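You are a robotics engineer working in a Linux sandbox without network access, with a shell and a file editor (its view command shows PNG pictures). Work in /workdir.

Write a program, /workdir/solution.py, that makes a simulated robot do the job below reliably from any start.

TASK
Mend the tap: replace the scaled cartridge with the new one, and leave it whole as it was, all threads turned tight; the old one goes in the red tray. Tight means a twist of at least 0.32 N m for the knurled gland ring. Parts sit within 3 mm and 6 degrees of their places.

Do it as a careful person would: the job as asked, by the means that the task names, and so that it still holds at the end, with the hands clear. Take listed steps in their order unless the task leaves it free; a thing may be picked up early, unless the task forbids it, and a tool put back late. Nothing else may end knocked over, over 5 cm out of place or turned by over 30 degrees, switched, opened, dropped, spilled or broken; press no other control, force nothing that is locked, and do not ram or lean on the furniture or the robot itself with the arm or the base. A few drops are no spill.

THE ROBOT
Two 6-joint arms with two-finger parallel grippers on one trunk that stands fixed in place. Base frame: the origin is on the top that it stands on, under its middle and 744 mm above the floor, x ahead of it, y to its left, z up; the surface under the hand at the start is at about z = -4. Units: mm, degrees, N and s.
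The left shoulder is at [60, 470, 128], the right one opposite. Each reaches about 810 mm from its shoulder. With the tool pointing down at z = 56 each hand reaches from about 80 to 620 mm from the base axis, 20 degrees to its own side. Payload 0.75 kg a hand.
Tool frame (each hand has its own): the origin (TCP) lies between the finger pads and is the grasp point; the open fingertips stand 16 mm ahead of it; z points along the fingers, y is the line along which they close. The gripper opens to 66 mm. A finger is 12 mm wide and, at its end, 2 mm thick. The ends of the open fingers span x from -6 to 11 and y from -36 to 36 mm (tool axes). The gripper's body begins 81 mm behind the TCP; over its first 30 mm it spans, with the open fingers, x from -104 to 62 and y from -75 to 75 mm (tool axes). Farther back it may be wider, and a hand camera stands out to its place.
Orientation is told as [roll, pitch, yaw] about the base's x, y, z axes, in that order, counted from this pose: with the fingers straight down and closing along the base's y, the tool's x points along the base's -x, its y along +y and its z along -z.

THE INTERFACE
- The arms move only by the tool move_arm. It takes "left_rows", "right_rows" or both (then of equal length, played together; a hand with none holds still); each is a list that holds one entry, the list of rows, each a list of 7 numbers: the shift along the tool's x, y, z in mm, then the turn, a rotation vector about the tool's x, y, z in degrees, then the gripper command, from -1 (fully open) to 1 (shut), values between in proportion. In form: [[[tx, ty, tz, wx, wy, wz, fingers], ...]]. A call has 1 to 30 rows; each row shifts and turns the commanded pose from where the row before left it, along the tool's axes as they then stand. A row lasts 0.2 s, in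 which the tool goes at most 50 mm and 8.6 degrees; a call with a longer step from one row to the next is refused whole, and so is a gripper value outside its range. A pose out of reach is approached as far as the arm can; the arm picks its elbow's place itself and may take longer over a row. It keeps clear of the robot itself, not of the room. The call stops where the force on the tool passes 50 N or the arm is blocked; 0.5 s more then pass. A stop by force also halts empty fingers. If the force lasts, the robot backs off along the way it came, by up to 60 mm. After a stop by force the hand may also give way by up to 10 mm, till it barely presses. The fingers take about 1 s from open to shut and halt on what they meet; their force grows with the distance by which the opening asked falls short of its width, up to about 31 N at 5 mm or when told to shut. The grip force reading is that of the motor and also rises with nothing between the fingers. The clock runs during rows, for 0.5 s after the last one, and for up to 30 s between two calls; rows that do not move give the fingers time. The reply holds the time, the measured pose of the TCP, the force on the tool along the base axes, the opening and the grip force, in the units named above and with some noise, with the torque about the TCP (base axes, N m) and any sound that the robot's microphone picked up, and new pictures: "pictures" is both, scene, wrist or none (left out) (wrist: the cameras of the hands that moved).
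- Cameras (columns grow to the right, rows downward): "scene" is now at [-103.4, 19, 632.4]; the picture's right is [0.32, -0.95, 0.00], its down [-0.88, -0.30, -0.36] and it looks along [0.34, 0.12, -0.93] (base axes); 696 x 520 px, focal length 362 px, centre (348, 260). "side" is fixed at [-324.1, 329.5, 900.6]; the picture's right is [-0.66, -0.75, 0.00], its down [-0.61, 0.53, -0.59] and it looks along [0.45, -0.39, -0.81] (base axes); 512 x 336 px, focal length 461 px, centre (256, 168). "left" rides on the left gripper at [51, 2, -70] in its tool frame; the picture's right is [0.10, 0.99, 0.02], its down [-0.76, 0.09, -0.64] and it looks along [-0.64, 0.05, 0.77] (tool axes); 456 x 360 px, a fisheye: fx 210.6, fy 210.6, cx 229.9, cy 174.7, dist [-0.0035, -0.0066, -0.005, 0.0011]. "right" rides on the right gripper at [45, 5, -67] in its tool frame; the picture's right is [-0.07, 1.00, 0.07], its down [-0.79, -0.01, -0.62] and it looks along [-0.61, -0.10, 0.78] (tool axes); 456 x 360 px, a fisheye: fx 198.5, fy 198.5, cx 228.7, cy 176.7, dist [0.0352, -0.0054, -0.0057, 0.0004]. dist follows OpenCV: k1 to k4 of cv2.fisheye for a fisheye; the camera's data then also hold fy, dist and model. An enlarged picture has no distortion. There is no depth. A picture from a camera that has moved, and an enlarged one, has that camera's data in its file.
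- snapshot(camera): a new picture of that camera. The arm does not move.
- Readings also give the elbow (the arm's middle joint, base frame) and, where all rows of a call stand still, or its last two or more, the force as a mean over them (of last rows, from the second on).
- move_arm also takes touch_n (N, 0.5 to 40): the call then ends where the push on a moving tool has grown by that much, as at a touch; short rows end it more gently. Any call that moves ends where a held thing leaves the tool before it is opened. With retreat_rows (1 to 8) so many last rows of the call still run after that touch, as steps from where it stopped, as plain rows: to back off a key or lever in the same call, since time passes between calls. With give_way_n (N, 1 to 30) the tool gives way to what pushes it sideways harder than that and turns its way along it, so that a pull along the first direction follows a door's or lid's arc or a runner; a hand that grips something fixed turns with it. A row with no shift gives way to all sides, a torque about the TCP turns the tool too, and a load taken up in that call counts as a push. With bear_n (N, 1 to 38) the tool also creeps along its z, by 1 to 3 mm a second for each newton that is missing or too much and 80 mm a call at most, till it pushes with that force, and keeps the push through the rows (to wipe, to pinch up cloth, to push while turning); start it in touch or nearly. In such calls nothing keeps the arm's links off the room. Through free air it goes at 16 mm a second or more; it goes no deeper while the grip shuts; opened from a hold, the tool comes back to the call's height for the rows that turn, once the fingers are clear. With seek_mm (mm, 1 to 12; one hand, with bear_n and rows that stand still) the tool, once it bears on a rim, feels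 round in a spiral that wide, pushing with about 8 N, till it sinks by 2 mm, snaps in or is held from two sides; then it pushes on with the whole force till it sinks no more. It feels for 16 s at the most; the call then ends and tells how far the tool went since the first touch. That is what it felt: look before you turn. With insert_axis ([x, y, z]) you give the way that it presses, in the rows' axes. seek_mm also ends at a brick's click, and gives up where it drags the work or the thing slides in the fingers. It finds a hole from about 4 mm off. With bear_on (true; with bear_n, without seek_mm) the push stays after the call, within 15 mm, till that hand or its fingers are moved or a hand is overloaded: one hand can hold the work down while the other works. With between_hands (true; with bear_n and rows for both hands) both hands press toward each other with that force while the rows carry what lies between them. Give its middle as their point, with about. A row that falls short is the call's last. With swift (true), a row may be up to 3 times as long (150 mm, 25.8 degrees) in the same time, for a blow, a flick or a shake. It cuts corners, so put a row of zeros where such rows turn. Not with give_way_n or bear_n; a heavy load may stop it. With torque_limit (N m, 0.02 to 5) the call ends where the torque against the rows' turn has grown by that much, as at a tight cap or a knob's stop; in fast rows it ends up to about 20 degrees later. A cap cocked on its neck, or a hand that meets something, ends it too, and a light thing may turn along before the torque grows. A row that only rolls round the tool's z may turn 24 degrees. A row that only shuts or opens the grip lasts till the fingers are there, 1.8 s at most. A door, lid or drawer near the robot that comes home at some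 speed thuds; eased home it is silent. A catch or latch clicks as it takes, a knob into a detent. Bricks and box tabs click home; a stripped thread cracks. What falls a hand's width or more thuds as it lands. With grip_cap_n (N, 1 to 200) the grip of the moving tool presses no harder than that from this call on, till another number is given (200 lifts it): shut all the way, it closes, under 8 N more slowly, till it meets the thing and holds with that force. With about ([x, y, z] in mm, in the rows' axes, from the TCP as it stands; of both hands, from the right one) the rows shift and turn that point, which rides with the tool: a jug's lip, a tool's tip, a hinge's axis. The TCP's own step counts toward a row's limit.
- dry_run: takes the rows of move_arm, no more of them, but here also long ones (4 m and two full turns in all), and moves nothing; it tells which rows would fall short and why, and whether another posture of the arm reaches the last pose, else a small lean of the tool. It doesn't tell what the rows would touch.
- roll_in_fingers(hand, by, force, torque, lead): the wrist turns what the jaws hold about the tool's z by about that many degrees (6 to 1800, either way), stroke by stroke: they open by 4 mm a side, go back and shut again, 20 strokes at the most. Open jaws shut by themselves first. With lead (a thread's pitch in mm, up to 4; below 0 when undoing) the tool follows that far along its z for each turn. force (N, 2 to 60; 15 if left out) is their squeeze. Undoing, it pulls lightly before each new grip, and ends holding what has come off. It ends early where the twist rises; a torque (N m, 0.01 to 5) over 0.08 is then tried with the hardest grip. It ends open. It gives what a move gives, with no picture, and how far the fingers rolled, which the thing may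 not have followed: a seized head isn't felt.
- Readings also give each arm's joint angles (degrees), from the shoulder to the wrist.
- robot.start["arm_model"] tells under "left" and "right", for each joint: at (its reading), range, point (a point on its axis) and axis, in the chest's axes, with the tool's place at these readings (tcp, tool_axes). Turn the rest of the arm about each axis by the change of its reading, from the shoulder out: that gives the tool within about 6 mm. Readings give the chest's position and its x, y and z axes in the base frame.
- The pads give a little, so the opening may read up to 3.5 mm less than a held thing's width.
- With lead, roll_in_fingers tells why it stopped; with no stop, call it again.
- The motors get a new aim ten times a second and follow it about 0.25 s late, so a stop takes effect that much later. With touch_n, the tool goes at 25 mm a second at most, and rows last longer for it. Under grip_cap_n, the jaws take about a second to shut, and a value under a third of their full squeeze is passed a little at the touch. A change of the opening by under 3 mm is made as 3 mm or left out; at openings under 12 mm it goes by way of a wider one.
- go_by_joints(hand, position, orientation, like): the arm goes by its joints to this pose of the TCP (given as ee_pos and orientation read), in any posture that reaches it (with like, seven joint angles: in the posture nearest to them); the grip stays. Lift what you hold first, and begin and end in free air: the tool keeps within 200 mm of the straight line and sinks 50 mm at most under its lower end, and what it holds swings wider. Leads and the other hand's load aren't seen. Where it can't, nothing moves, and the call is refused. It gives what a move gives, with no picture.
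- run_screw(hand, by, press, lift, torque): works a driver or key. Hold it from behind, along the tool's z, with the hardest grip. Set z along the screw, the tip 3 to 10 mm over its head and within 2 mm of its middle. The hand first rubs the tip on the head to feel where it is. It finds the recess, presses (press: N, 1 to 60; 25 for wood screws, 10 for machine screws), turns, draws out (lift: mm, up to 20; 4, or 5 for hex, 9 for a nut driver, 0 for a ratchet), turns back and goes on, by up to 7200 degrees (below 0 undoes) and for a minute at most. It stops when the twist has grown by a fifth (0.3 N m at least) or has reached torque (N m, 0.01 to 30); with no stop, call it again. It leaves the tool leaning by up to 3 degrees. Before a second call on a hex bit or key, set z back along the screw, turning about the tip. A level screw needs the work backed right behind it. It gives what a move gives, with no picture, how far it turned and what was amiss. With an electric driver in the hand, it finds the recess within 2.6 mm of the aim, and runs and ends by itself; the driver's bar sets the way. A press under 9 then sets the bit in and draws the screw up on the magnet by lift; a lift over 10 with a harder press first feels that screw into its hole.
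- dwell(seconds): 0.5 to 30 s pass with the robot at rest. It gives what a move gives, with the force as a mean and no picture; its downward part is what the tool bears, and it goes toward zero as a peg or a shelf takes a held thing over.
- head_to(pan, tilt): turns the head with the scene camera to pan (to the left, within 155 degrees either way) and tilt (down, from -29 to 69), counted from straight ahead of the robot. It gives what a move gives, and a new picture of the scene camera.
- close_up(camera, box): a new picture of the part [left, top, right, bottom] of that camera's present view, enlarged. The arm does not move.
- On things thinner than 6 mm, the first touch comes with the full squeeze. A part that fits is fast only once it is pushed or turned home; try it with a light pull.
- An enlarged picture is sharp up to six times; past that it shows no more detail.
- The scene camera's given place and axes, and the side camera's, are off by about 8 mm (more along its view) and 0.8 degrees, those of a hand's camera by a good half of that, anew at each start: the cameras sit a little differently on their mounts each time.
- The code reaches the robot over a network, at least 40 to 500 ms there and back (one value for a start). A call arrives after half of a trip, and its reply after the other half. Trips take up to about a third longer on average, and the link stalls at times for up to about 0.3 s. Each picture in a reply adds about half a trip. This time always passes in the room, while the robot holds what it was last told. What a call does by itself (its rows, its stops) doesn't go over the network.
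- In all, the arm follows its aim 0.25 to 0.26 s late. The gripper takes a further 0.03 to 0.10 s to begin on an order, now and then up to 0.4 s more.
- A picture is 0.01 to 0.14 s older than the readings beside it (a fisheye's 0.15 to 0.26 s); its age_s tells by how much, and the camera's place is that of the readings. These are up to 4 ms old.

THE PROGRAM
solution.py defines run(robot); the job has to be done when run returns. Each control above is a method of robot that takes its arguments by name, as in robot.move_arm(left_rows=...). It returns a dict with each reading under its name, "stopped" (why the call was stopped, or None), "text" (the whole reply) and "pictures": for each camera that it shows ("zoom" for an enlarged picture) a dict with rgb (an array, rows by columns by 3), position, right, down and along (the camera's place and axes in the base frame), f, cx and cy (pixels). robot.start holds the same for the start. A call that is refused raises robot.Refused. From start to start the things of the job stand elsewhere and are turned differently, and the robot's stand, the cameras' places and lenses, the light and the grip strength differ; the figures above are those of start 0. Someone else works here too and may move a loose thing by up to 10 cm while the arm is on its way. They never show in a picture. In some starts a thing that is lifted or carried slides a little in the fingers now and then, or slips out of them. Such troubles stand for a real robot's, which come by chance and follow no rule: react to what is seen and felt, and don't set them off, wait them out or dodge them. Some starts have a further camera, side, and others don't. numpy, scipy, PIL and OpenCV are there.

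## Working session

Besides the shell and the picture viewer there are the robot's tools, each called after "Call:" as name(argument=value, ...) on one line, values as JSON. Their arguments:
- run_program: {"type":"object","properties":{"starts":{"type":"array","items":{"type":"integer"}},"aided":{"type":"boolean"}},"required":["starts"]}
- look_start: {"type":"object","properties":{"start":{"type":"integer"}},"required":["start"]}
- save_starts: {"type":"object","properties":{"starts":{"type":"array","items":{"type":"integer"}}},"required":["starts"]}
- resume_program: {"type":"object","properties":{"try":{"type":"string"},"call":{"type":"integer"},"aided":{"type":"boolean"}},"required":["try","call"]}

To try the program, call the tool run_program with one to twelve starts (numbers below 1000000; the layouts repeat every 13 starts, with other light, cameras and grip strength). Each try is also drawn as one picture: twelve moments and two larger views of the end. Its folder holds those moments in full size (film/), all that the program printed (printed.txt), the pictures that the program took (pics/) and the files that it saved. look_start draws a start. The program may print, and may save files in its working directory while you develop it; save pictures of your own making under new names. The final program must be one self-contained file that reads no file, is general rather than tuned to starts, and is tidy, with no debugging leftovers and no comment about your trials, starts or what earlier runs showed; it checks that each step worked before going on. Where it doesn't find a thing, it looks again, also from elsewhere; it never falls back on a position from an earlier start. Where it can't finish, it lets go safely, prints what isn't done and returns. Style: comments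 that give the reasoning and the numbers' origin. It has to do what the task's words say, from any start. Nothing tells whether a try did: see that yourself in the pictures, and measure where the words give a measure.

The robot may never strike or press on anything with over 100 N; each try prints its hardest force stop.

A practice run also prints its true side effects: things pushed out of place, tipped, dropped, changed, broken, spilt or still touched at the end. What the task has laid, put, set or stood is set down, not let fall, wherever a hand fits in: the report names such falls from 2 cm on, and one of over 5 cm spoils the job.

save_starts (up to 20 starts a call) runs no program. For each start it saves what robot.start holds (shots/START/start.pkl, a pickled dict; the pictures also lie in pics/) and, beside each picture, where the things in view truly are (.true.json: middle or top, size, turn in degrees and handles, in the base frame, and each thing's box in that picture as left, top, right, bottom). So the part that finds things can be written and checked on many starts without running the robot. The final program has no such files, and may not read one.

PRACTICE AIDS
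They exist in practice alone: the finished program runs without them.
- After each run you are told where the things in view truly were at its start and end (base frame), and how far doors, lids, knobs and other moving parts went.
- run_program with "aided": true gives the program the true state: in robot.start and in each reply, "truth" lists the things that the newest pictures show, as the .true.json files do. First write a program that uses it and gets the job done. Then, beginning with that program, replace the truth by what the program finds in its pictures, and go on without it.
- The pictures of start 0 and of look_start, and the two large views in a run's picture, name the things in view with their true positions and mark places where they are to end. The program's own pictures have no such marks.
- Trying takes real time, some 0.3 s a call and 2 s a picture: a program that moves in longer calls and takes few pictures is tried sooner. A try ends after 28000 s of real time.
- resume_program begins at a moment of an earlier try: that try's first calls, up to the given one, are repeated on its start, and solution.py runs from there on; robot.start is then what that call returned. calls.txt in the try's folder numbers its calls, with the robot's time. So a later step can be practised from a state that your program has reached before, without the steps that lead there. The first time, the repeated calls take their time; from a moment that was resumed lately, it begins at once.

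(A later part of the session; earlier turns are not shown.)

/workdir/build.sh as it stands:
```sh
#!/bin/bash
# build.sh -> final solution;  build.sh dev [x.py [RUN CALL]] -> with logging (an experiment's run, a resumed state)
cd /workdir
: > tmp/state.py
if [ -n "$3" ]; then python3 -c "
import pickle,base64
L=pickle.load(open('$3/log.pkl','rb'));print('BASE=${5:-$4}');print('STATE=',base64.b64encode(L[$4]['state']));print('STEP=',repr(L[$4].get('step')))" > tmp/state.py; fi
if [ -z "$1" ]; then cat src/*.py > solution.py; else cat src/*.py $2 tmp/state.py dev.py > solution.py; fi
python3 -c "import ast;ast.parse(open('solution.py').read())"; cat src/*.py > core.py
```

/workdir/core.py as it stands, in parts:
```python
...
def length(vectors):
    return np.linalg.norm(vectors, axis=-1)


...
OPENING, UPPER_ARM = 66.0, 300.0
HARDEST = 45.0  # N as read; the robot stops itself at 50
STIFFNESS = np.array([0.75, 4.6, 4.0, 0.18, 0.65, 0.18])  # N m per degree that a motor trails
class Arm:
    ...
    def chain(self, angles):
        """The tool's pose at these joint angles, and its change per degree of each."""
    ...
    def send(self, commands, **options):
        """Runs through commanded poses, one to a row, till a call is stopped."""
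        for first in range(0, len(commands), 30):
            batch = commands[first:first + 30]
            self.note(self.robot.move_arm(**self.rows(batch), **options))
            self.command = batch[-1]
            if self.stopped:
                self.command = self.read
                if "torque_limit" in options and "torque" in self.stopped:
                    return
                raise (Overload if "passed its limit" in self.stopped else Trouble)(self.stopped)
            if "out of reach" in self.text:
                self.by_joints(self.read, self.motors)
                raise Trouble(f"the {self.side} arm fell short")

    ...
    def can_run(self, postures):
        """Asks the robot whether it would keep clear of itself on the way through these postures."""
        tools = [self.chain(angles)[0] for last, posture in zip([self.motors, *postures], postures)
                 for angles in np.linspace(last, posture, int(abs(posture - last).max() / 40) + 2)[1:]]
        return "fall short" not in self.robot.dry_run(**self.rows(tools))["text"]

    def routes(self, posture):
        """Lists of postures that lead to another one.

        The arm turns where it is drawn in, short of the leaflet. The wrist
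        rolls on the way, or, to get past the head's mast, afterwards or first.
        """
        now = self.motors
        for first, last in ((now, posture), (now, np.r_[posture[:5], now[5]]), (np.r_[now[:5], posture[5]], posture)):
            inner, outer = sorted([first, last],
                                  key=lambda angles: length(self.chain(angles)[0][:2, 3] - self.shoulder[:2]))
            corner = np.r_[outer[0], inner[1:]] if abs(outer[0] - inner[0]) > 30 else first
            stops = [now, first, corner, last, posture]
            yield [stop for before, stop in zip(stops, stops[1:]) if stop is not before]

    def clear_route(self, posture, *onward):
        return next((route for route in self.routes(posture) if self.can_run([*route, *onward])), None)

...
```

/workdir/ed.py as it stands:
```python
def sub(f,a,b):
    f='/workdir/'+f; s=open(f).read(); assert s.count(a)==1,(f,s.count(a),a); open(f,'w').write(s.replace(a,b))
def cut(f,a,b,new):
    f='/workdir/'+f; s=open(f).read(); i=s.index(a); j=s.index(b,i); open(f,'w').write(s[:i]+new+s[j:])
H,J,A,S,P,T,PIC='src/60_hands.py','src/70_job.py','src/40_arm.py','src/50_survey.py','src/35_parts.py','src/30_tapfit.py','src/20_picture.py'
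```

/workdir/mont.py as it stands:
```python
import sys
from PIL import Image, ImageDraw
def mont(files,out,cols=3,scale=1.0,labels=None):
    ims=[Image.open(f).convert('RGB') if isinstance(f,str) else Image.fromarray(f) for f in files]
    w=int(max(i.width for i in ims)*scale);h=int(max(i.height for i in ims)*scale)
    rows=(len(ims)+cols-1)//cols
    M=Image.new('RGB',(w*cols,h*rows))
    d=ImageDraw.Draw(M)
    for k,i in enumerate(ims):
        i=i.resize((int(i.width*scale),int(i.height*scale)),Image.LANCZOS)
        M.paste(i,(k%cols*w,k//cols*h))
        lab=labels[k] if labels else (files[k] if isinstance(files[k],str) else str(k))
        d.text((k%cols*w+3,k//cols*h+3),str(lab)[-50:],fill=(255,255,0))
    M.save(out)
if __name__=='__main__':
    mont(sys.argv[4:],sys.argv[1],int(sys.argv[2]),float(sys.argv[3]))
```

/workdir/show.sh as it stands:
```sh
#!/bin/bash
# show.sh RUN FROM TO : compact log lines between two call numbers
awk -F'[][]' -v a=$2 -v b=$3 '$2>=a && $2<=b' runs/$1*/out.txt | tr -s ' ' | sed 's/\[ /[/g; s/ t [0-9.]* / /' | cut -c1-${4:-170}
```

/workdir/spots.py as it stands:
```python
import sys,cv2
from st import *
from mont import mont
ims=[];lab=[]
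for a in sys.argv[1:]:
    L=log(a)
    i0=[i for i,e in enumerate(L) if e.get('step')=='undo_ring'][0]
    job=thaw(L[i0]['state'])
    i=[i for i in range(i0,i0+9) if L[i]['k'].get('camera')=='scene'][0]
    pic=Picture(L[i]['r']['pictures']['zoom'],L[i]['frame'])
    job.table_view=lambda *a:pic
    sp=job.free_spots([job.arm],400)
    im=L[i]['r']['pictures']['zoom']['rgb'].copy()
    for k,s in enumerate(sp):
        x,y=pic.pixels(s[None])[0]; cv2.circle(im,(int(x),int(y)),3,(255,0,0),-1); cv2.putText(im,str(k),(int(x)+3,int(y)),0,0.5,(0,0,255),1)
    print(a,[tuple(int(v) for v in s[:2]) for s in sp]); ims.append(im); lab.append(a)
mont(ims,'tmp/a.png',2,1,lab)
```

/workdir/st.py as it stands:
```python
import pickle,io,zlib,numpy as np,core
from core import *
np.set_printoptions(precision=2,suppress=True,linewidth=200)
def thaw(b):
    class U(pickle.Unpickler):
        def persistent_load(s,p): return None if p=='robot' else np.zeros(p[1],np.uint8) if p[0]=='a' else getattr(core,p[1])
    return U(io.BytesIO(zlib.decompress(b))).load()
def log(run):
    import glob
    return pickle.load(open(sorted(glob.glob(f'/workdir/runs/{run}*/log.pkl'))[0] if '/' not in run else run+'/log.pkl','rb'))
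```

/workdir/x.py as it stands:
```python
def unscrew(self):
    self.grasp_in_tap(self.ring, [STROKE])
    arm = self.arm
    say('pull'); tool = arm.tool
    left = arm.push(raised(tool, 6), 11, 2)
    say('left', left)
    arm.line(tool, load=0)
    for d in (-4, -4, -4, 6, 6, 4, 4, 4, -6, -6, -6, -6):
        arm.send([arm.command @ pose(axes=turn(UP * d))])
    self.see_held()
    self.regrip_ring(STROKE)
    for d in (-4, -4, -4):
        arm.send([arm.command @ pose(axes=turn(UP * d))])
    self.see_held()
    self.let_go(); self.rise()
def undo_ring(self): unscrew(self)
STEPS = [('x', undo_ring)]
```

```bash
cd /workdir && ./show.sh 054_start191 299 385 230; rm -f tmp/a.png; sed -i 's/job.free_spots(\[job.arm\],400)/job.parking(job.arm)/' spots.py; python3 spots.py 053_start191 053_start178
```

```text
[299] l [4.8 305.1 24.7] [0.2 19.9 -109.6] F [0.1 2.2 -12.7] Tz 0.03 w 43.7 33.0
[300] SEE held ring share 0.66 moved [2.66 0.51 -4.93] [0.18 -9.2 ] centre [6.5 308.4 11.6] tilt 9.3 ([1.0, 310.0, 14.0], 0)
[301] l [4.6 305.1 182.1] [0. 20. -110.] F [-0.1 -1.2 -11.1] Tz -0.06 w 43.7 32.6
[303] l [275.3 390.2 325.4] [-1. 0.6 -19.8] F [0.9 1. -11.2] Tz 0.01 w 43.7 32.6
[306] l [-50.2 122.6 183.2] [0.1 29.3 -127.1] F [6.8 18.9 -7.8] Tz -0.03 w 43.7 33.1
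[308] l [-49.2 122.8 37.6] [0.1 29.5 -126.6] F [-2.7 -4.3 4.1] Tz 0.02 w 43.7 32.8
[309] SEE held ring share 0.64 moved [-0.97 -0.09 1.57] [0. 0.] centre [-44.8 128. 26.8] tilt 0.4 ([-49.0, 128.0, 28.0], 9)
[310] l [-49.4 121.3 22.3] [0.1 29.4 -126.8] F [-1.6 -3.1 4.6] Tz 0.14 w 43.7 32.8
[311] l [-48.8 120.7 21.4] [-0.2 29.2 -127.2] F [-1. 0.9 0.9] Tz 0.01 w 43.7 32.6
[312] l [-49. 120. 20.9] [-0.1 29. -127.2] F [-0.9 -0.3 3.3] Tz -0.01 w 43.7 32.4
[313] l [-49.9 120.3 19.3] [-0.4 28.9 -127. ] F [-0.9 0.4 3.5] Tz -0.05 w 43.7 32.9
[314] l [-48.2 120.3 19.2] [0. 29. -126.9] F [-2. -5.4 3.3] Tz 0.05 w 43.7 32.7
[315] l [-48.9 121.5 16.2] [-0.4 29.4 -126.9] F [1.4 2.5 5.4] Tz 0.03 w 43.7 32.7
[316] l [-48.6 120.9 16.3] [-0.2 29.4 -127. ] F [-1.9 -2.3 1.7] Tz 0.1 w 43.7 33.5
[317] l [-48.4 120.3 15.6] [-0.1 29.2 -127. ] F [-2.4 -6.7 5.7] Tz 0.0 w 43.7 32.6
[318] l [-50.3 119.9 14.6] [-0.5 28.6 -126.8] F [-2.8 -7.4 8.1] Tz 0.02 w 43.7 33.2
[319] l [-50. 119.5 13.9] [-0.4 28.5 -126.9] F [-0.9 0.3 9.6] Tz 0.06 w 43.7 32.8
[320] l [-50. 119.5 13.9] [-0.5 28.5 -126.9] F [-1.6 0. -1.7] Tz 0.08 w 43.7 32.5
[321] l [-49.9 119.4 13.9] [-0.4 28.5 -126.9] F [0.5 -0.6 -0.4] Tz 0.13 w 58.5 0.1
[322] l [-49.6 120.3 82.6] [-0.6 28.9 -127.1] F [1.5 2.5 -9.6] Tz 0.0 w 58.5 0.0 left hand out of reach, approached as far as the arm can: row 7 (row 7: the arm would meet the robot's body; short by 8.0 mm and 0.0 degrees)
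[323] l [-49.5 120.4 82. ] [-0.6 29.1 -127.1] F [0.1 -0.3 4.6] Tz 0.0 w 58.5 0.0
[323] TROUBLE the left arm fell short ['screw_ring', 'bring', 'set_down', 'rise']
[323] TRUTH blue:[-14, 199, 7] y-125 t0 knurled:[-50, 125, 3] y-23 t0 new:[93, 118, 95] y153 t1
[324] l [-49.7 120.2 175.6] [-1.3 30.5 -127.9] F [0.5 1.7 -9.1] Tz -0.03 w 58.5 0.1
[324] ===== screw_ring
[326] l [274.4 391.6 331.8] [-0.1 -0.6 -20.1] F [6.8 -4.8 9.9] Tz 0.07 w 58.5 0.0
[328] SEE loose ring share 0.36 moved [-2.51 -3.42 -2.66] [-0.44 0.22] centre [-46.5 122.6 3. ] tilt 0.5 ([-50.0, 125.0, 3.0], 0)
[329] SEE loose ring share 0.33 moved [-0.09 -0.73 -2.58] [-0.38 0.2 ] centre [-46.5 122.7 3.1] tilt 0.4 ([-50.0, 125.0, 3.0], 0)
[330] SEE loose ring share 0.08 moved [5.81 5.83 0.3 ] [0.02 0.25] centre [-92.6 229.3 5.9] tilt 0.2 ([-50.0, 125.0, 3.0], 0)
[331] SEE loose ring share 0.11 moved [-6.49 -3.45 0.17] [0.15 -0.08] centre [297.6 105.7 5.8] tilt 0.2 ([-50.0, 125.0, 3.0], 0)
[333] l [110.6 180.4 257.9] [0.2 10.5 -80. ] F [-1.6 11.6 -5.7] Tz 0.03 w 58.5 0.0
[335] SEE loose ring share 0.79 moved [-1.83 -1.92 1.19] [-0.14 0.13] centre [-45.8 124.1 6.8] tilt 0.2 ([-50.0, 125.0, 3.0], 0)
[337] l [110.7 180.1 257.8] [0.2 10.4 -80. ] F [-1.2 8.2 -4. ] Tz 0.03 w 65.7 0.0
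[339] l [-11.1 129. 193.6] [-0.7 2.5 -117.7] F [1.5 -0.2 4.6] Tz 0.04 w 65.7 0.0 left hand out of reach, approached as far as the arm can: row 8 (row 8: the arm would meet the robot's body; short by 14.0 mm and 3.0 degrees)
[340] l [-11.2 128.9 193.1] [-0.7 2.6 -117.9] F [0.5 0.1 3.8] Tz -0.01 w 65.7 0.0
[340] TROUBLE the left arm fell short ['screw_ring', 'bring', 'fetch', 'pick_up']
[340] TRUTH blue:[-14, 199, 7] y-125 t0 knurled:[-50, 125, 3] y-23 t0 new:[93, 118, 95] y153 t1
[340] ===== screw_ring
[342] l [274.5 390.5 335.1] [0.1 -0.7 -19.9] F [9.1 -4. 7.5] Tz -0.01 w 65.7 0.0
[344] SEE loose ring share 0.37 moved [-0.64 -1.51 -2.75] [-0.37 0.14] centre [-46.4 122.6 2.9] tilt 0.4 ([-50.0, 125.0, 3.0], 0)
[345] SEE loose ring share 0.35 moved [-0.11 -0.91 -2.47] [-0.47 0.26] centre [-46.5 122.6 3.2] tilt 0.5 ([-50.0, 125.0, 3.0], 0)
[346] SEE loose ring share 0.1 moved [5.77 5.23 0.06] [0.03 0.18] centre [-92.6 228.7 5.7] tilt 0.2 ([-50.0, 125.0, 3.0], 0)
[348] l [109.6 180.9 256.2] [0. 10.7 -80.3] F [-0.7 -0.5 6.9] Tz 0.01 w 65.7 0.2
[350] SEE loose ring share 0.78 moved [-0.01 -0.02 1.2 ] [-0.11 0.12] centre [-45.8 124.1 6.8] tilt 0.2 ([-50.0, 125.0, 3.0], 0)
[352] l [109.6 180.9 256.2] [0. 10.7 -80.3] F [-1.5 -2.2 7.7] Tz -0.01 w 65.7 0.1
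[354] l [-44.8 125.2 181.2] [-0.2 0.3 -126.9] F [-0.4 -1.5 6.3] Tz 0.04 w 65.7 0.1
[355] l [-45.1 122.7 91.6] [0. 0.3 -126.9] F [-0.1 -3.2 6.1] Tz 0.03 w 65.7 0.0
[356] SEE loose ring share 0.71 moved [-0.39 -1.16 -2.1 ] [-0.24 0.03] centre [-46.5 125.1 3.5] tilt 0.2 ([-50.0, 125.0, 3.0], 0)
[357] l [-45.8 125.8 46.5] [-0. 0.2 -127. ] F [1.2 -4.5 7.1] Tz -0.03 w 65.7 0.1
[358] SEE loose ring share 0.84 moved [-0.5 0.49 -2.43] [-0.32 0.1 ] centre [-45.8 125.2 3.2] tilt 0.3 ([-50.0, 125.0, 3.0], 0)
[359] l [-45.8 125.2 19.9] [0. 0.2 -126.9] F [-0.6 -3.6 5.9] Tz 0.0 w 65.7 0.0
[360] l [-45.9 125.6 14.6] [-0.1 0.3 -126.9] F [-0.1 -3.4 7.5] Tz 0.08 w 65.7 0.1
[361] SEE loose ring share 0.91 moved [0.05 0.23 -2.33] [-0.05 -0.02] centre [-45.6 125. 3.3] tilt 0.1 ([-50.0, 125.0, 3.0], 0)
[362] l [-45.9 125.8 14.1] [-0.1 0.3 -127.1] F [-0.3 1.2 8.8] Tz 0.08 w 43.3 32.9
[363] l [-45.4 129. 20. ] [-0.6 1.1 -127.2] F [0.7 1.2 -10.9] Tz 0.03 w 43.3 32.9
[364] SEE held ring share 0.92 moved [-0.04 -0.1 -2.19] [0. -0.] centre [-45.7 128.9 9.3] tilt 1.3 ([-49.0, 129.0, 9.0], 1)
[365] l [-46.1 130.4 178.9] [-0.8 1.5 -127.5] F [-0.5 -0.5 -10.7] Tz -0.11 w 43.3 32.6
[368] l [94.9 116.1 181.5] [-0. -0.2 45. ] F [-0.4 -8.9 -1.8] Tz -0.04 w 43.3 32.6
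[369] l [95.8 116.1 181.7] [-0.1 -0.2 65.7] F [0.9 -9.1 -0.5] Tz -0.02 w 43.3 32.4
[370] fit sight_tap share 0.64 moved [-1.4 -3.97 0.18] [2.88 -1.04 -0.01]
[371] SEE held ring share 0.85 moved [-0.05 -0. 0.22] [0. -0.] centre [96.1 116.5 171.2] tilt 0.3 ([94.0, 119.0, 170.0], 0)
[372] l [94.2 115.6 139.1] [0.1 -0.1 65.5] F [-0.9 -2.5 6.1] Tz 0.0 w 43.3 33.5
[373] SEE held ring share 0.77 moved [-0.09 -0. 0.11] [-0. -0.] centre [94.4 115.9 128.8] tilt 0.1 ([91.0, 118.0, 127.0], 0)
[374] l [95.1 116.9 131.5] [0.2 -0.1 65.7] F [-0.6 2.4 2.9] Tz -0.05 w 43.3 32.8
[375] l [95.1 116.8 131.5] [0.1 -0.1 65.7] F [-1.1 0.5 1.6] Tz 0.02 w 43.3 32.6
[376] l [95.1 116.8 129.4] [0.1 0. 65.7] F [0.2 -4. 4.9] Tz 0.0 w 43.3 32.6
[377] l [94.9 116.6 128.4] [0.2 -0.1 65.7] F [-0.4 4.2 1. ] Tz 0.01 w 43.3 32.6
[378] l [94.9 116.6 128.4] [0.2 -0.1 65.7] F [0.6 -1.5 3.9] Tz 0.02 w 43.3 33.1
[379] l [95.1 117.3 126.2] [0.1 -0.1 65.7] F [1. -4.3 6.1] Tz 0.01 w 43.3 32.6
[380] l [95.1 116.7 124.1] [0.1 -0.2 65.7] F [-0.9 4.9 0.2] Tz 0.0 w 43.3 33.5
[381] l [95.2 116.6 122.9] [0. 0. 65.7] F [0.5 -7.2 4.1] Tz 0.04 w 43.3 33.0
[382] l [95.3 116.1 122.9] [0. 0.1 65.7] F [-0.6 -2.5 4.7] Tz 0.04 w 43.3 32.7
[383] l [95.2 117. 121.6] [0. 0. 65.7] F [1. -2.6 5.3] Tz -0.01 w 43.3 33.1
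[384] l [95.3 116.9 119.4] [0.2 -0.3 65.7] F [-0.5 4.9 0.5] Tz 0.03 w 43.3 33.4
[385] l [95.4 116.7 118.1] [0.1 -0.1 65.7] F [0.3 -9.5 3.5] Tz 0.04 w 43.3 32.6
053_start191 [(-42, 126), (-54, 98), (238, 202), (268, 202), (236, 172), (266, 172), (274, 232), (28, 282), (-2, 280)]
053_start178 [(-34, 134), (-52, 110), (228, 198), (258, 204), (226, 168), (256, 174), (276, 228), (44, 280), (4, 288)]
```

View /workdir/tmp/a.png

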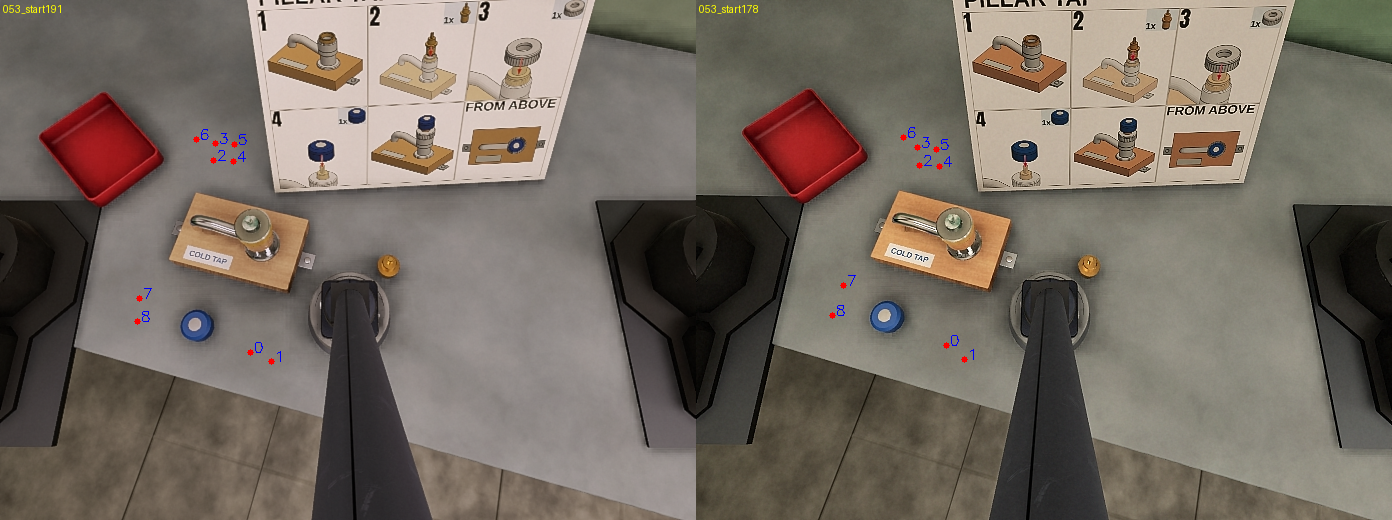

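```bash
cd /workdir; for d in runs/0[45]*; do n=${d##*start}; if [ $((n%13)) = 9 ] && [ -f $d/out.txt ]; then echo $d $(grep TRUTH $d/out.txt | sed -n 3p | cut -c1-150); grep TROUBLE $d/out.txt | cut -c1-140 | head -3; fi; done; grep -n "def parking" -A9 src/60_hands.py
```

```text
runs/043_start139 [163] TRUTH scaled:[93, 119, 93] y-105 t0 blue:[-16, 192, 7] y-125 t0 knurled:[615, 252, 3] y2 t180 new:[63, -52, 26] y-111 t0
[163] TROUBLE stopped in row 8 (left hand): the held thing left the tool; the commanded pose is now the measured one ['undo_ring', 'take_off
[196] TROUBLE the fingers missed the gland ring ['undo_ring', 'take_off', 'unscrew', 'grasp_in_tap']
[227] TROUBLE the fingers missed the gland ring ['undo_ring', 'take_off', 'unscrew', 'grasp_in_tap']
runs/048_start152 [202] TRUTH blue:[-12, 193, 7] y-125 t0 knurled:[250, 186, 3] y-16 t0 new:[63, -52, 26] y-111 t0
runs/050_start152 [158] TRUTH blue:[-18, 182, 7] y-125 t0 knurled:[-15, 259, 3] y30 t0 new:[63, -52, 26] y-111 t0
runs/050_start165 [170] TRUTH blue:[-13, 196, 7] y-124 t0 knurled:[-43, 112, 3] y-12 t0 new:[63, -52, 26] y-111 t0
[321] TROUBLE the left hand finds no way for the gland ring ['screw_ring', 'bring', 'offer', 'go_over']
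[322] TROUBLE the left hand finds no way for the gland ring ['screw_ring', 'bring', 'offer', 'go_over']
[323] TROUBLE the left hand finds no way for the gland ring ['screw_ring', 'bring', 'offer', 'go_over']
runs/051_start165 [169] TRUTH blue:[-11, 196, 7] y-124 t0 knurled:[-50, 126, 3] y16 t0 new:[63, -52, 26] y-111 t0
[305] TROUBLE the left arm fell short ['screw_ring', 'bring', 'fetch', 'pick_up']
runs/052_start178 [172] TRUTH blue:[-17, 194, 7] y-125 t0 knurled:[-52, 123, 3] y11 t0 new:[63, -52, 26] y-111 t0
[245] TROUBLE stopped in row 7 (right hand): the force on the tool passed its limit at 50 N (the readings are from after the stop); the comm
[251] TROUBLE the place for the old cartridge has changed ['bin_old', 'set_down', 'check_ground']
[257] TROUBLE the place for the old cartridge has changed ['bin_old', 'set_down', 'check_ground']
runs/053_start178 [167] TRUTH blue:[-5, 214, 7] y-125 t0 knurled:[-39, 133, 3] y-13 t0 new:[63, -52, 26] y-111 t0
runs/053_start191 [156] TRUTH blue:[-14, 199, 7] y-125 t0 knurled:[0, 311, 3] y-5 t0 new:[63, -52, 26] y-111 t0
[156] TROUBLE stopped in row 8 (left hand): the held thing left the tool; the commanded pose is now the measured one ['undo_ring', 'take_off
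[323] TROUBLE the left hand finds no way for the gland ring ['screw_ring', 'bring', 'pick_up', 'go_over']
[365] TROUBLE the left hand finds no way for the gland ring ['screw_ring', 'bring', 'pick_up', 'go_over']
runs/054_start191 [449] TRUTH blue:[-14, 199, 7] y-125 t0 knurled:[93, 119, 90] y-125 t0 new:[93, 118, 93] y151 t0
[323] TROUBLE the left arm fell short ['screw_ring', 'bring', 'set_down', 'rise']
[340] TROUBLE the left arm fell short ['screw_ring', 'bring', 'fetch', 'pick_up']
197:    def parking(self, arm):
198-        """Free places near an arm; first those where it need not lean, even if the part ends 10 mm nearer."""
199-        def must_lean(spot):
200-            heading = bearing(spot - arm.shoulder)
201-            return arm.posture_for(tool_down(spot + circle(-10, TRAVEL, [heading])[0], heading)) is None
202-
203-        return sorted(self.free_spots([arm], 400), key=must_lean)
204-
205-    def see_tray(self):
206-        """The middle of the red tray's floor, and whether something is in the tray."""
```

```bash
cd /workdir && ./build.sh dev; rm -rf src_054; cp -r src src_054
```

```text
(no output)
```

Call:
run_program(starts=[200,201,202,203,204,205,206,207,208,209,210,217], aided=true)

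```text
start 200: the program ran to its end; ended at 752 s after 493 calls; force stops 0; side effects: none; picture: runs/055_start200/film.png
truly, at the start (base frame, mm): new cartridge middle [36.0, -243.0, 24.0], turned -102.0 degrees; knurled gland ring middle [121.0, -21.0, 90.0], turned -5.0 degrees; blue tap knob middle [121.0, -21.0, 122.0], turned -99.0 degrees; red tray top [176.0, 265.0, -4.0], turned -109.0 degrees; leaflet middle [328.0, -225.0, 120.0], turned -85.0 degrees; red tray middle [176.0, 265.0, 7.0], turned -109.0 degrees
truly, at the end (base frame, mm): new cartridge middle [122.0, -21.0, 93.0], turned -115.0 degrees; knurled gland ring middle [121.0, -21.0, 90.0], turned -149.0 degrees; blue tap knob middle [121.0, -21.0, 122.0], turned -165.0 degrees; scaled cartridge middle [173.0, 262.0, 28.0], turned 76.0 degrees; red tray top [176.0, 265.0, -4.0], turned -109.0 degrees; leaflet middle [328.0, -225.0, 120.0], turned -85.0 degrees; red tray middle [176.0, 265.0, 7.0], turned -109.0 degrees
The tap is mended.

start 201: the program ran to its end; ended at 741 s after 598 calls; force stops 0; side effects: none; picture: runs/055_start201/film.png
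truly, at the start (base frame, mm): new cartridge middle [140.0, -357.0, 21.0], turned -61.0 degrees; knurled gland ring middle [116.0, -125.0, 87.0], turned -90.0 degrees; blue tap knob middle [116.0, -125.0, 118.0], turned -90.0 degrees; red tray top [92.0, 191.0, -5.0], turned -84.0 degrees; leaflet middle [369.0, -218.0, 133.0], turned -107.0 degrees
truly, at the end (base frame, mm): new cartridge middle [116.0, -125.0, 89.0], turned -58.0 degrees; knurled gland ring middle [116.0, -125.0, 87.0], turned 106.0 degrees; blue tap knob middle [116.0, -125.0, 118.0], turned -89.0 degrees; scaled cartridge middle [88.0, 189.0, 26.0], turned 62.0 degrees; red tray top [92.0, 191.0, -5.0], turned -84.0 degrees; leaflet middle [369.0, -218.0, 133.0], turned -107.0 degrees; red tray middle [92.0, 191.0, 6.0], turned -84.0 degrees
The tap is mended.

start 202: the program ran to its end; ended at 795 s after 489 calls; force stops 0; side effects: none; picture: runs/055_start202/film.png
truly, at the start (base frame, mm): new cartridge middle [145.0, -345.0, 28.0], turned -105.0 degrees; knurled gland ring middle [130.0, -104.0, 96.0], turned -88.0 degrees; blue tap knob middle [130.0, -104.0, 129.0], turned -88.0 degrees; red tray top [188.0, 110.0, -1.0], turned -100.0 degrees; leaflet middle [363.0, -194.0, 123.0], turned -70.0 degrees
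truly, at the end (base frame, mm): new cartridge middle [131.0, -104.0, 99.0], turned -101.0 degrees; knurled gland ring middle [130.0, -104.0, 96.0], turned -65.0 degrees; blue tap knob middle [130.0, -104.0, 129.0], turned -86.0 degrees; scaled cartridge middle [185.0, 109.0, 32.0], turned 46.0 degrees; red tray top [188.0, 110.0, -1.0], turned -100.0 degrees; leaflet middle [363.0, -194.0, 123.0], turned -70.0 degrees; red tray middle [188.0, 110.0, 10.0], turned -100.0 degrees
327 screw_ring Trouble: stopped in row 7 (right hand): the held thing left the tool; the commanded pose is now the measured one
The tap is mended.

start 203: the program ran to its end; ended at 676 s after 500 calls; force stops 0; side effects: none; picture: runs/055_start203/film.png
truly, at the start (base frame, mm): new cartridge middle [141.0, -292.0, 24.0], turned -99.0 degrees; knurled gland ring middle [119.0, -126.0, 89.0], turned 15.0 degrees; blue tap knob middle [119.0, -126.0, 119.0], turned -90.0 degrees; red tray top [80.0, 201.0, -3.0], turned -50.0 degrees; leaflet middle [379.0, -126.0, 123.0], turned -105.0 degrees
truly, at the end (base frame, mm): new cartridge middle [119.0, -126.0, 91.0], turned -96.0 degrees; knurled gland ring middle [119.0, -126.0, 88.0], turned 4.0 degrees; blue tap knob middle [119.0, -126.0, 119.0], turned -88.0 degrees; scaled cartridge middle [78.0, 198.0, 28.0], turned 70.0 degrees; red tray top [80.0, 200.0, -3.0], turned -50.0 degrees; leaflet middle [379.0, -126.0, 123.0], turned -105.0 degrees; red tray middle [80.0, 200.0, 9.0], turned -50.0 degrees
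The tap is mended.

start 204: the program ran to its end; ended at 629 s after 406 calls; force stops 0; side effects: none; picture: runs/055_start204/film.png
truly, at the start (base frame, mm): new cartridge middle [63.0, -52.0, 26.0], turned -111.0 degrees; knurled gland ring middle [93.0, 119.0, 92.0], turned -154.0 degrees; blue tap knob middle [93.0, 119.0, 122.0], turned -105.0 degrees; red tray top [248.0, 371.0, -1.0], turned -137.0 degrees; red tray middle [248.0, 371.0, 11.0], turned -137.0 degrees
truly, at the end (base frame, mm): new cartridge middle [93.0, 118.0, 93.0], turned 153.0 degrees; knurled gland ring middle [-55.0, 113.0, 3.0], turned 6.0 degrees; blue tap knob middle [-18.0, 180.0, 7.0], turned -125.0 degrees; scaled cartridge middle [244.0, 369.0, 30.0], turned 78.0 degrees; red tray top [248.0, 371.0, -1.0], turned -137.0 degrees; red tray middle [248.0, 371.0, 11.0], turned -137.0 degrees; leaflet middle [283.0, -86.0, 122.0], turned -87.0 degrees
316 screw_ring Trouble: the left arm fell short
333 screw_ring Trouble: the left arm fell short
351 screw_ring Trouble: the left arm fell short
369 screw_ring Trouble: the left arm fell short
386 screw_ring Trouble: the left arm fell short
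404 screw_ring Trouble: the left arm fell short
Not done: screw the gland ring tight; press the knob on; leave the old cartridge in the red tray

start 205: the program ran to its end; ended at 696 s after 490 calls; force stops 0; side effects: none; picture: runs/055_start205/film.png
truly, at the start (base frame, mm): new cartridge middle [98.0, -253.0, 26.0], turned -66.0 degrees; knurled gland ring middle [139.0, -104.0, 92.0], turned -123.0 degrees; blue tap knob middle [139.0, -104.0, 122.0], turned -86.0 degrees; red tray top [125.0, 226.0, -1.0], turned -115.0 degrees; red tray middle [125.0, 226.0, 11.0], turned -115.0 degrees
truly, at the end (base frame, mm): new cartridge middle [139.0, -105.0, 93.0], turned -69.0 degrees; knurled gland ring middle [139.0, -104.0, 91.0], turned 79.0 degrees; blue tap knob middle [139.0, -104.0, 122.0], turned -84.0 degrees; scaled cartridge middle [123.0, 229.0, 30.0], turned 70.0 degrees; red tray top [125.0, 226.0, -1.0], turned -115.0 degrees; red tray middle [125.0, 226.0, 11.0], turned -115.0 degrees; leaflet middle [437.0, -69.0, 131.0], turned -69.0 degrees
233 bin_old Trouble: the fingers missed the old cartridge
The tap is mended.

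start 206: the program ran to its end; ended at 908 s after 500 calls; force stops 0; side effects: none; picture: runs/055_start206/film.png
truly, at the start (base frame, mm): new cartridge middle [177.0, -262.0, 30.0], turned -100.0 degrees; knurled gland ring middle [139.0, -121.0, 100.0], turned -27.0 degrees; blue tap knob middle [139.0, -121.0, 131.0], turned -88.0 degrees; scaled cartridge middle [139.0, -121.0, 101.0], turned -88.0 degrees; red tray top [58.0, 172.0, 2.0], turned -86.0 degrees; leaflet middle [359.0, -267.0, 131.0], turned -89.0 degrees
truly, at the end (base frame, mm): new cartridge middle [139.0, -122.0, 101.0], turned 156.0 degrees; knurled gland ring middle [139.0, -121.0, 98.0], turned 12.0 degrees; blue tap knob middle [139.0, -121.0, 131.0], turned -46.0 degrees; scaled cartridge middle [53.0, 170.0, 34.0], turned 57.0 degrees; red tray top [58.0, 172.0, 2.0], turned -86.0 degrees; leaflet middle [359.0, -267.0, 131.0], turned -89.0 degrees
436 push_knob Trouble: the knob is not where it was
The tap is mended.

start 207: the program ran to its end; ended at 639 s after 462 calls; force stops 0; side effects: none; picture: runs/055_start207/film.png
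truly, at the start (base frame, mm): new cartridge middle [127.0, -345.0, 32.0], turned -115.0 degrees; knurled gland ring middle [128.0, -122.0, 100.0], turned -2.0 degrees; blue tap knob middle [128.0, -122.0, 132.0], turned -93.0 degrees; scaled cartridge middle [128.0, -122.0, 102.0], turned -93.0 degrees; red tray top [128.0, 156.0, 3.0], turned -61.0 degrees; leaflet middle [401.0, -256.0, 136.0], turned -109.0 degrees
truly, at the end (base frame, mm): new cartridge middle [128.0, -122.0, 102.0], turned -99.0 degrees; knurled gland ring middle [128.0, -122.0, 100.0], turned -89.0 degrees; blue tap knob middle [128.0, -122.0, 132.0], turned -87.0 degrees; scaled cartridge middle [127.0, 154.0, 36.0], turned 74.0 degrees; red tray top [128.0, 156.0, 3.0], turned -61.0 degrees; leaflet middle [401.0, -256.0, 136.0], turned -109.0 degrees; red tray middle [128.0, 156.0, 14.0], turned -61.0 degrees
The tap is mended.

start 208: the program ran to its end; ended at 749 s after 487 calls; force stops 0; side effects: none; picture: runs/055_start208/film.png
truly, at the start (base frame, mm): new cartridge middle [110.0, -192.0, 28.0], turned -107.0 degrees; knurled gland ring middle [111.0, -55.0, 96.0], turned -99.0 degrees; blue tap knob middle [111.0, -55.0, 129.0], turned -99.0 degrees; red tray top [151.0, 264.0, 0.0], turned -98.0 degrees; leaflet middle [316.0, -243.0, 121.0], turned -82.0 degrees; red tray middle [151.0, 264.0, 11.0], turned -98.0 degrees
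truly, at the end (base frame, mm): new cartridge middle [111.0, -55.0, 99.0], turned -45.0 degrees; knurled gland ring middle [111.0, -55.0, 96.0], turned -80.0 degrees; blue tap knob middle [111.0, -55.0, 129.0], turned -99.0 degrees; scaled cartridge middle [149.0, 264.0, 32.0], turned 64.0 degrees; red tray top [151.0, 264.0, 0.0], turned -98.0 degrees; leaflet middle [316.0, -243.0, 121.0], turned -82.0 degrees; red tray middle [151.0, 264.0, 11.0], turned -98.0 degrees
The tap is mended.

start 209: the program ran to its end; ended at 770 s after 695 calls; force stops 0; side effects: none; picture: runs/055_start209/film.png
truly, at the start (base frame, mm): new cartridge middle [67.0, -342.0, 23.0], turned -125.0 degrees; knurled gland ring middle [107.0, -121.0, 89.0], turned -99.0 degrees; blue tap knob middle [107.0, -121.0, 121.0], turned -99.0 degrees; red tray top [142.0, 188.0, -4.0], turned -80.0 degrees; leaflet middle [336.0, -167.0, 132.0], turned -92.0 degrees
truly, at the end (base frame, mm): new cartridge middle [107.0, -120.0, 92.0], turned -128.0 degrees; knurled gland ring middle [107.0, -121.0, 89.0], turned 1.0 degrees; blue tap knob middle [107.0, -121.0, 121.0], turned -99.0 degrees; scaled cartridge middle [137.0, 190.0, 27.0], turned 61.0 degrees; red tray top [143.0, 187.0, -4.0], turned -80.0 degrees; leaflet middle [336.0, -167.0, 132.0], turned -92.0 degrees; red tray middle [143.0, 187.0, 7.0], turned -80.0 degrees
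The tap is mended.

start 210: the program ran to its end; ended at 835 s after 469 calls; force stops 0; side effects: none; picture: runs/055_start210/film.png
truly, at the start (base frame, mm): new cartridge middle [158.0, -313.0, 22.0], turned -94.0 degrees; knurled gland ring middle [137.0, -90.0, 88.0], turned 109.0 degrees; blue tap knob middle [137.0, -90.0, 119.0], turned -81.0 degrees; scaled cartridge middle [137.0, -90.0, 90.0], turned -81.0 degrees; red tray top [48.0, 228.0, -6.0], turned -111.0 degrees; leaflet middle [358.0, -244.0, 125.0], turned -69.0 degrees
truly, at the end (base frame, mm): new cartridge middle [137.0, -90.0, 90.0], turned -93.0 degrees; knurled gland ring middle [137.0, -90.0, 87.0], turned 79.0 degrees; blue tap knob middle [137.0, -90.0, 119.0], turned -83.0 degrees; scaled cartridge middle [46.0, 225.0, 26.0], turned 112.0 degrees; red tray top [48.0, 228.0, -6.0], turned -111.0 degrees; leaflet middle [358.0, -244.0, 125.0], turned -69.0 degrees; red tray middle [48.0, 228.0, 5.0], turned -111.0 degrees
The tap is mended.

start 217: the program ran to its end; ended at 520 s after 385 calls; force stops 0; side effects: none; picture: runs/055_start217/film.png
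truly, at the start (base frame, mm): new cartridge middle [63.0, -52.0, 26.0], turned -111.0 degrees; knurled gland ring middle [93.0, 119.0, 92.0], turned -154.0 degrees; blue tap knob middle [93.0, 119.0, 122.0], turned -105.0 degrees; red tray top [248.0, 371.0, -1.0], turned -137.0 degrees; red tray middle [248.0, 371.0, 11.0], turned -137.0 degrees
truly, at the end (base frame, mm): new cartridge middle [93.0, 118.0, 94.0], turned 155.0 degrees; knurled gland ring middle [-53.0, 124.0, 3.0], turned 10.0 degrees; blue tap knob middle [-14.0, 190.0, 7.0], turned -124.0 degrees; scaled cartridge middle [244.0, 369.0, 30.0], turned 71.0 degrees; red tray top [248.0, 370.0, -1.0], turned -137.0 degrees; red tray middle [248.0, 370.0, 11.0], turned -137.0 degrees; leaflet middle [283.0, -86.0, 122.0], turned -87.0 degrees
306 screw_ring Trouble: the left arm fell short
321 screw_ring Trouble: the left arm fell short
336 screw_ring Trouble: the left arm fell short
352 screw_ring Trouble: the left arm fell short
368 screw_ring Trouble: the left arm fell short
383 screw_ring Trouble: the left arm fell short
Not done: screw the gland ring tight; press the knob on; leave the old cartridge in the red tray
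```

```bash
cd /workdir && ./show.sh 055_start204 298 352 260 | grep -v "SEE"; ./show.sh 055_start217 292 322 260 | grep -v SEE; python3 - <<'E'
from st import *
for run,rng in (('055_start204',range(300,334)),('055_start217',range(292,322))):
  L=log(run)
  for i in rng:
    e=L[i]
    if e['n']=='dry_run': print(i,len(e['k']['left_rows'][0]),e['r']['text'][:200].replace('\n',' | '))
    if e['n']=='move_arm': print(i,'move',len(e['k']['left_rows'][0]),e['r']['left_joint angles'])
E
```

```text
[298] l [94.6 114.7 111.7] [-0.3 0. -83.8] F [-0.9 -3.1 0.7] Tz 0.08 w 40.3 0.1
[299] l [94.1 114.8 180.7] [-0.2 0.1 -84. ] F [-0.9 0.4 -9.1] Tz 0.0 w 40.3 0.1
[299] TRUTH scaled:[244, 369, 30] y78 t0 blue:[-18, 180, 7] y-125 t0 knurled:[-55, 113, 3] y6 t0 new:[93, 118, 93] y153 t0
[299] ===== screw_ring
[301] l [272.5 391.4 337.2] [0. -1.5 -20.1] F [9.5 -4.6 9.5] Tz 0.02 w 40.3 0.0
[309] l [108.5 181.8 259.5] [0. 10. -80.] F [-1.7 9.7 -2.9] Tz 0.03 w 40.3 0.0
[313] l [109.1 180.7 258.5] [0. 10.2 -79.9] F [-1.2 8.6 -4.6] Tz 0.01 w 65.9 0.0
[315] l [0.2 122.1 202.7] [-1.1 2.9 -121.2] F [0.2 -3.4 7.2] Tz 0.07 w 65.9 0.1 left hand out of reach, approached as far as the arm can: row 8 (row 8: the arm would meet the robot's body; short by 10.0 mm and 3.0 degrees)
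[316] l [0.2 122. 202.6] [-1.1 2.9 -121.2] F [0.3 0.5 4.6] Tz 0.0 w 65.9 0.0
[316] TROUBLE the left arm fell short ['screw_ring', 'bring', 'fetch', 'pick_up']
[316] TRUTH scaled:[244, 369, 30] y78 t0 blue:[-18, 180, 7] y-125 t0 knurled:[-55, 113, 3] y6 t0 new:[93, 118, 93] y153 t0
[316] ===== screw_ring
[318] l [273.2 391.3 335.3] [0. -1. -20.] F [4.9 -3.7 3.1] Tz 0.0 w 65.9 0.1
[326] l [110.2 180.9 259.3] [0. 10.4 -79.9] F [-2.4 13.6 -8.8] Tz 0.01 w 65.9 0.1
[330] l [110.3 180.7 259. ] [0. 10.4 -79.9] F [-2.7 13. -7.2] Tz 0.03 w 65.9 0.0
[332] l [1.8 122. 201.8] [-1.3 3. -121.1] F [-0.7 -3.7 5.9] Tz 0.0 w 65.9 0.0 left hand out of reach, approached as far as the arm can: row 8 (row 8: the arm would meet the robot's body; short by 11.0 mm and 3.0 degrees)
[333] l [1.2 121.7 201.3] [-1.2 3. -121.2] F [0. 0.5 4.5] Tz 0.01 w 65.9 0.1
[333] TROUBLE the left arm fell short ['screw_ring', 'bring', 'fetch', 'pick_up']
[333] TRUTH scaled:[244, 369, 30] y78 t0 blue:[-18, 180, 7] y-125 t0 knurled:[-55, 113, 3] y6 t0 new:[93, 118, 93] y153 t0
[333] ===== screw_ring
[335] l [273.1 392.3 336.2] [0. -0.5 -20. ] F [-3.6 0.2 -6.3] Tz 0.0 w 65.9 0.0
[344] l [112.3 180.4 258.3] [0.1 9.8 -79.7] F [1.2 -2.2 7.9] Tz 0.02 w 65.9 0.1
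[348] l [112.3 180.4 258.3] [0.1 9.8 -79.7] F [1. -1.6 7. ] Tz 0.01 w 65.9 0.1
[350] l [1.5 122.8 203.6] [-1.2 2.9 -121.2] F [-0.2 -2. 7.6] Tz 0.07 w 65.9 0.1 left hand out of reach, approached as far as the arm can: row 8 (row 8: the arm would meet the robot's body; short by 11.0 mm and 3.0 degrees)
[351] l [1.4 122.7 203.5] [-1.2 2.9 -121.2] F [-0.1 0.2 5.4] Tz -0.06 w 65.9 0.0
[351] TROUBLE the left arm fell short ['screw_ring', 'bring', 'fetch', 'pick_up']
[351] TRUTH scaled:[244, 369, 30] y78 t0 blue:[-18, 180, 7] y-125 t0 knurled:[-55, 113, 3] y6 t0 new:[93, 118, 93] y153 t0
[351] ===== screw_ring
[293] l [272.1 390.5 336.8] [-0.2 -1.3 -20.2] F [4. -3.4 1.9] Tz 0.02 w 40.3 0.0
[299] l [110. 181.3 260.4] [0.1 9.9 -79.9] F [-0.5 10.4 -5.1] Tz -0.01 w 40.3 0.0
[303] l [110.1 180.8 259.6] [0.1 10. -79.9] F [-1.5 13.5 -9.3] Tz -0.02 w 65.9 0.1
[305] l [-12.1 127.4 198.3] [-0.6 1.8 -117.6] F [1.1 -2.8 7.8] Tz 0.04 w 65.9 0.1 left hand out of reach, approached as far as the arm can: row 8 (row 8: the arm would meet the robot's body; short by 15.0 mm and 4.0 degrees)
[306] l [-12.3 127.3 197.8] [-0.6 1.9 -117.8] F [0.9 0.2 4.3] Tz -0.01 w 65.9 0.1
[306] TROUBLE the left arm fell short ['screw_ring', 'bring', 'fetch', 'pick_up']
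[306] TRUTH scaled:[244, 369, 30] y71 t0 blue:[-14, 190, 7] y-124 t0 knurled:[-53, 124, 3] y10 t0 new:[93, 118, 94] y155 t1
[306] ===== screw_ring
[308] l [273.7 391.8 338. ] [-0. -1.2 -19.6] F [7.9 -4.9 9.1] Tz 0.08 w 65.9 0.1
[314] l [108.8 180.6 261.1] [-0.1 10.2 -80.3] F [-0.1 -1.5 6.3] Tz 0.04 w 65.9 0.1
[318] l [108.8 180.6 261.1] [-0.1 10.2 -80.3] F [-0.8 -1.2 6.9] Tz 0.08 w 65.9 0.2
[320] l [-10.4 127.8 199.6] [-0.7 2.5 -117.2] F [-0.6 -2. 7.5] Tz 0.02 w 65.9 0.1 left hand out of reach, approached as far as the arm can: row 8 (row 8: the arm would meet the robot's body; short by 17.0 mm and 4.0 degrees)
[321] l [-11. 127.6 198.8] [-0.7 2.5 -117.3] F [-1. 2.6 3.2] Tz 0.04 w 65.9 0.0
[321] TROUBLE the left arm fell short ['screw_ring', 'bring', 'fetch', 'pick_up']
[321] TRUTH scaled:[244, 369, 30] y71 t0 blue:[-14, 190, 7] y-124 t0 knurled:[-53, 124, 3] y10 t0 new:[93, 118, 94] y155 t1
[321] ===== screw_ring
300 3 every row is in reach
301 move 22 [20.8, -21.3, 0.0, 90.9, -3.2, 111.4, -0.9]
308 3 every row is in reach
309 move 18 [80.9, -5.0, 0.0, 91.3, -3.1, 106.2, -0.6]
312 3 every row is in reach
313 move 2 [80.9, -4.7, 0.0, 91.2, -3.1, 106.2, -0.6]
314 3 every row is in reach
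315 move 12 [100.3, 2.0, 0.0, 93.5, -3.2, 90.1, -22.4]
317 3 every row is in reach
318 move 23 [20.7, -20.9, 0.0, 91.0, -3.2, 111.5, -0.8]
325 3 every row is in reach
326 move 18 [80.7, -4.6, 0.0, 91.0, -3.2, 106.5, -0.8]
329 3 every row is in reach
330 move 2 [80.7, -4.5, 0.0, 91.0, -3.2, 106.5, -0.8]
331 3 every row is in reach
332 move 12 [100.0, 2.1, 0.0, 93.6, -3.1, 90.2, -22.7]
292 3 every row is in reach
293 move 22 [21.1, -21.2, 0.0, 91.1, -3.0, 111.4, -0.8]
298 3 every row is in reach
299 move 18 [80.9, -5.0, 0.0, 91.3, -3.3, 106.1, -0.9]
302 3 every row is in reach
303 move 2 [80.9, -4.8, 0.0, 91.2, -3.3, 106.1, -0.9]
304 3 every row is in reach
305 move 11 [102.6, 0.7, 0.0, 96.0, -3.2, 87.7, -16.8]
307 4 every row is in reach
308 move 24 [20.7, -20.8, 0.0, 90.5, -3.2, 111.7, -0.6]
313 3 every row is in reach
314 move 18 [81.0, -4.7, 0.0, 90.8, -3.1, 106.6, -1.0]
317 3 every row is in reach
318 move 2 [81.0, -4.7, 0.0, 90.8, -3.1, 106.6, -1.0]
319 3 every row is in reach
320 move 11 [102.3, 1.0, 0.0, 95.5, -3.2, 88.6, -16.7]
```

```bash
cd /workdir && python3 - <<'E'
from st import *
L=log('055_start204'); J=thaw(L[299]['state']); a=J.arms['left']
for q in ([-12,105,0,87],[-15,105,0,90],[-15,100,0,95]):
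    t=a.chain(np.r_[-90,q,0])[0]; print(q,t[:3,3],length(t[:2,3]-a.shoulder[:2]),t[:3,2])
from ed import *
cut(A,'''        tools = [self.chain(angles)[0] for last, posture in zip([self.motors, *postures], postures)''','''        return "fall short" not in''','''        paces = [12, 40, 40, 40, 40, 40]  # degrees to a row; such chords of the swing are 2 mm off its arc
        tools = [self.chain(angles)[0] for last, posture in zip([self.motors, *postures], postures)
                 for angles in np.linspace(last, posture, int((abs(posture - last) / paces).max()) + 2)[1:]]
''')
cut(A,'''        The arm turns where it is drawn in, short''','''    def clear_route''','''        The arm turns at the nearer of the two reaches, short of the leaflet. The
        wrist rolls on the way, or, to get past the head's mast, afterwards or
        first. Failing that, the arm draws in further.
        """
        now = self.motors
        for first, last in ((now, posture), (now, np.r_[posture[:5], now[5]]), (np.r_[now[:5], posture[5]], posture)):
            inner, outer = sorted([first, last],
                                  key=lambda angles: length(self.chain(angles)[0][:2, 3] - self.shoulder[:2]))
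            stops = [now, first, np.r_[outer[0], inner[1:]], last, posture]
            yield [stop for before, stop in zip(stops, stops[1:]) if stop is not before]
        yield [np.r_[end[0], DRAWN_IN, end[5]] for end in (now, posture)] + [posture]

''')
sub(A,'''HARDEST =''','''DRAWN_IN = [-15, 105, 0, 90]  # the middle joints with the hand upright, 265 mm out and 215 mm high
HARDEST =''')
E
./build.sh dev "" runs/055_start204 299
```

```text
[-12, 105, 0, 87] [ 60.1  174.43 218.29] 295.57433150728014 [ 0. -0. -1.]
[-15, 105, 0, 90] [ 60.1  190.02 233.35] 279.98158204273875 [ 0. -0. -1.]
[-15, 100, 0, 95] [ 60.1  191.16 259.49] 278.83964364937447 [ 0. -0. -1.]
```

Call:
resume_program(try="055_start204", call=299, aided=true)

```text
start 204: the program ran to its end; ended at 879 s after 240 calls; force stops 0; side effects: none; picture: runs/056_start204/film.png
truly, at the start (base frame, mm): new cartridge middle [63.0, -52.0, 26.0], turned -111.0 degrees; knurled gland ring middle [93.0, 119.0, 92.0], turned -154.0 degrees; blue tap knob middle [93.0, 119.0, 122.0], turned -105.0 degrees; red tray top [248.0, 371.0, -1.0], turned -137.0 degrees; red tray middle [248.0, 371.0, 11.0], turned -137.0 degrees
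truly, at the end (base frame, mm): new cartridge middle [93.0, 118.0, 93.0], turned 153.0 degrees; knurled gland ring middle [93.0, 119.0, 90.0], turned -34.0 degrees; blue tap knob middle [93.0, 118.0, 122.0], turned -104.0 degrees; scaled cartridge middle [244.0, 369.0, 30.0], turned 78.0 degrees; red tray top [248.0, 371.0, -1.0], turned -137.0 degrees; red tray middle [248.0, 371.0, 11.0], turned -137.0 degrees; leaflet middle [283.0, -86.0, 122.0], turned -87.0 degrees
319 screw_ring Trouble: the gland ring is not where it was
The tap is mended.
```

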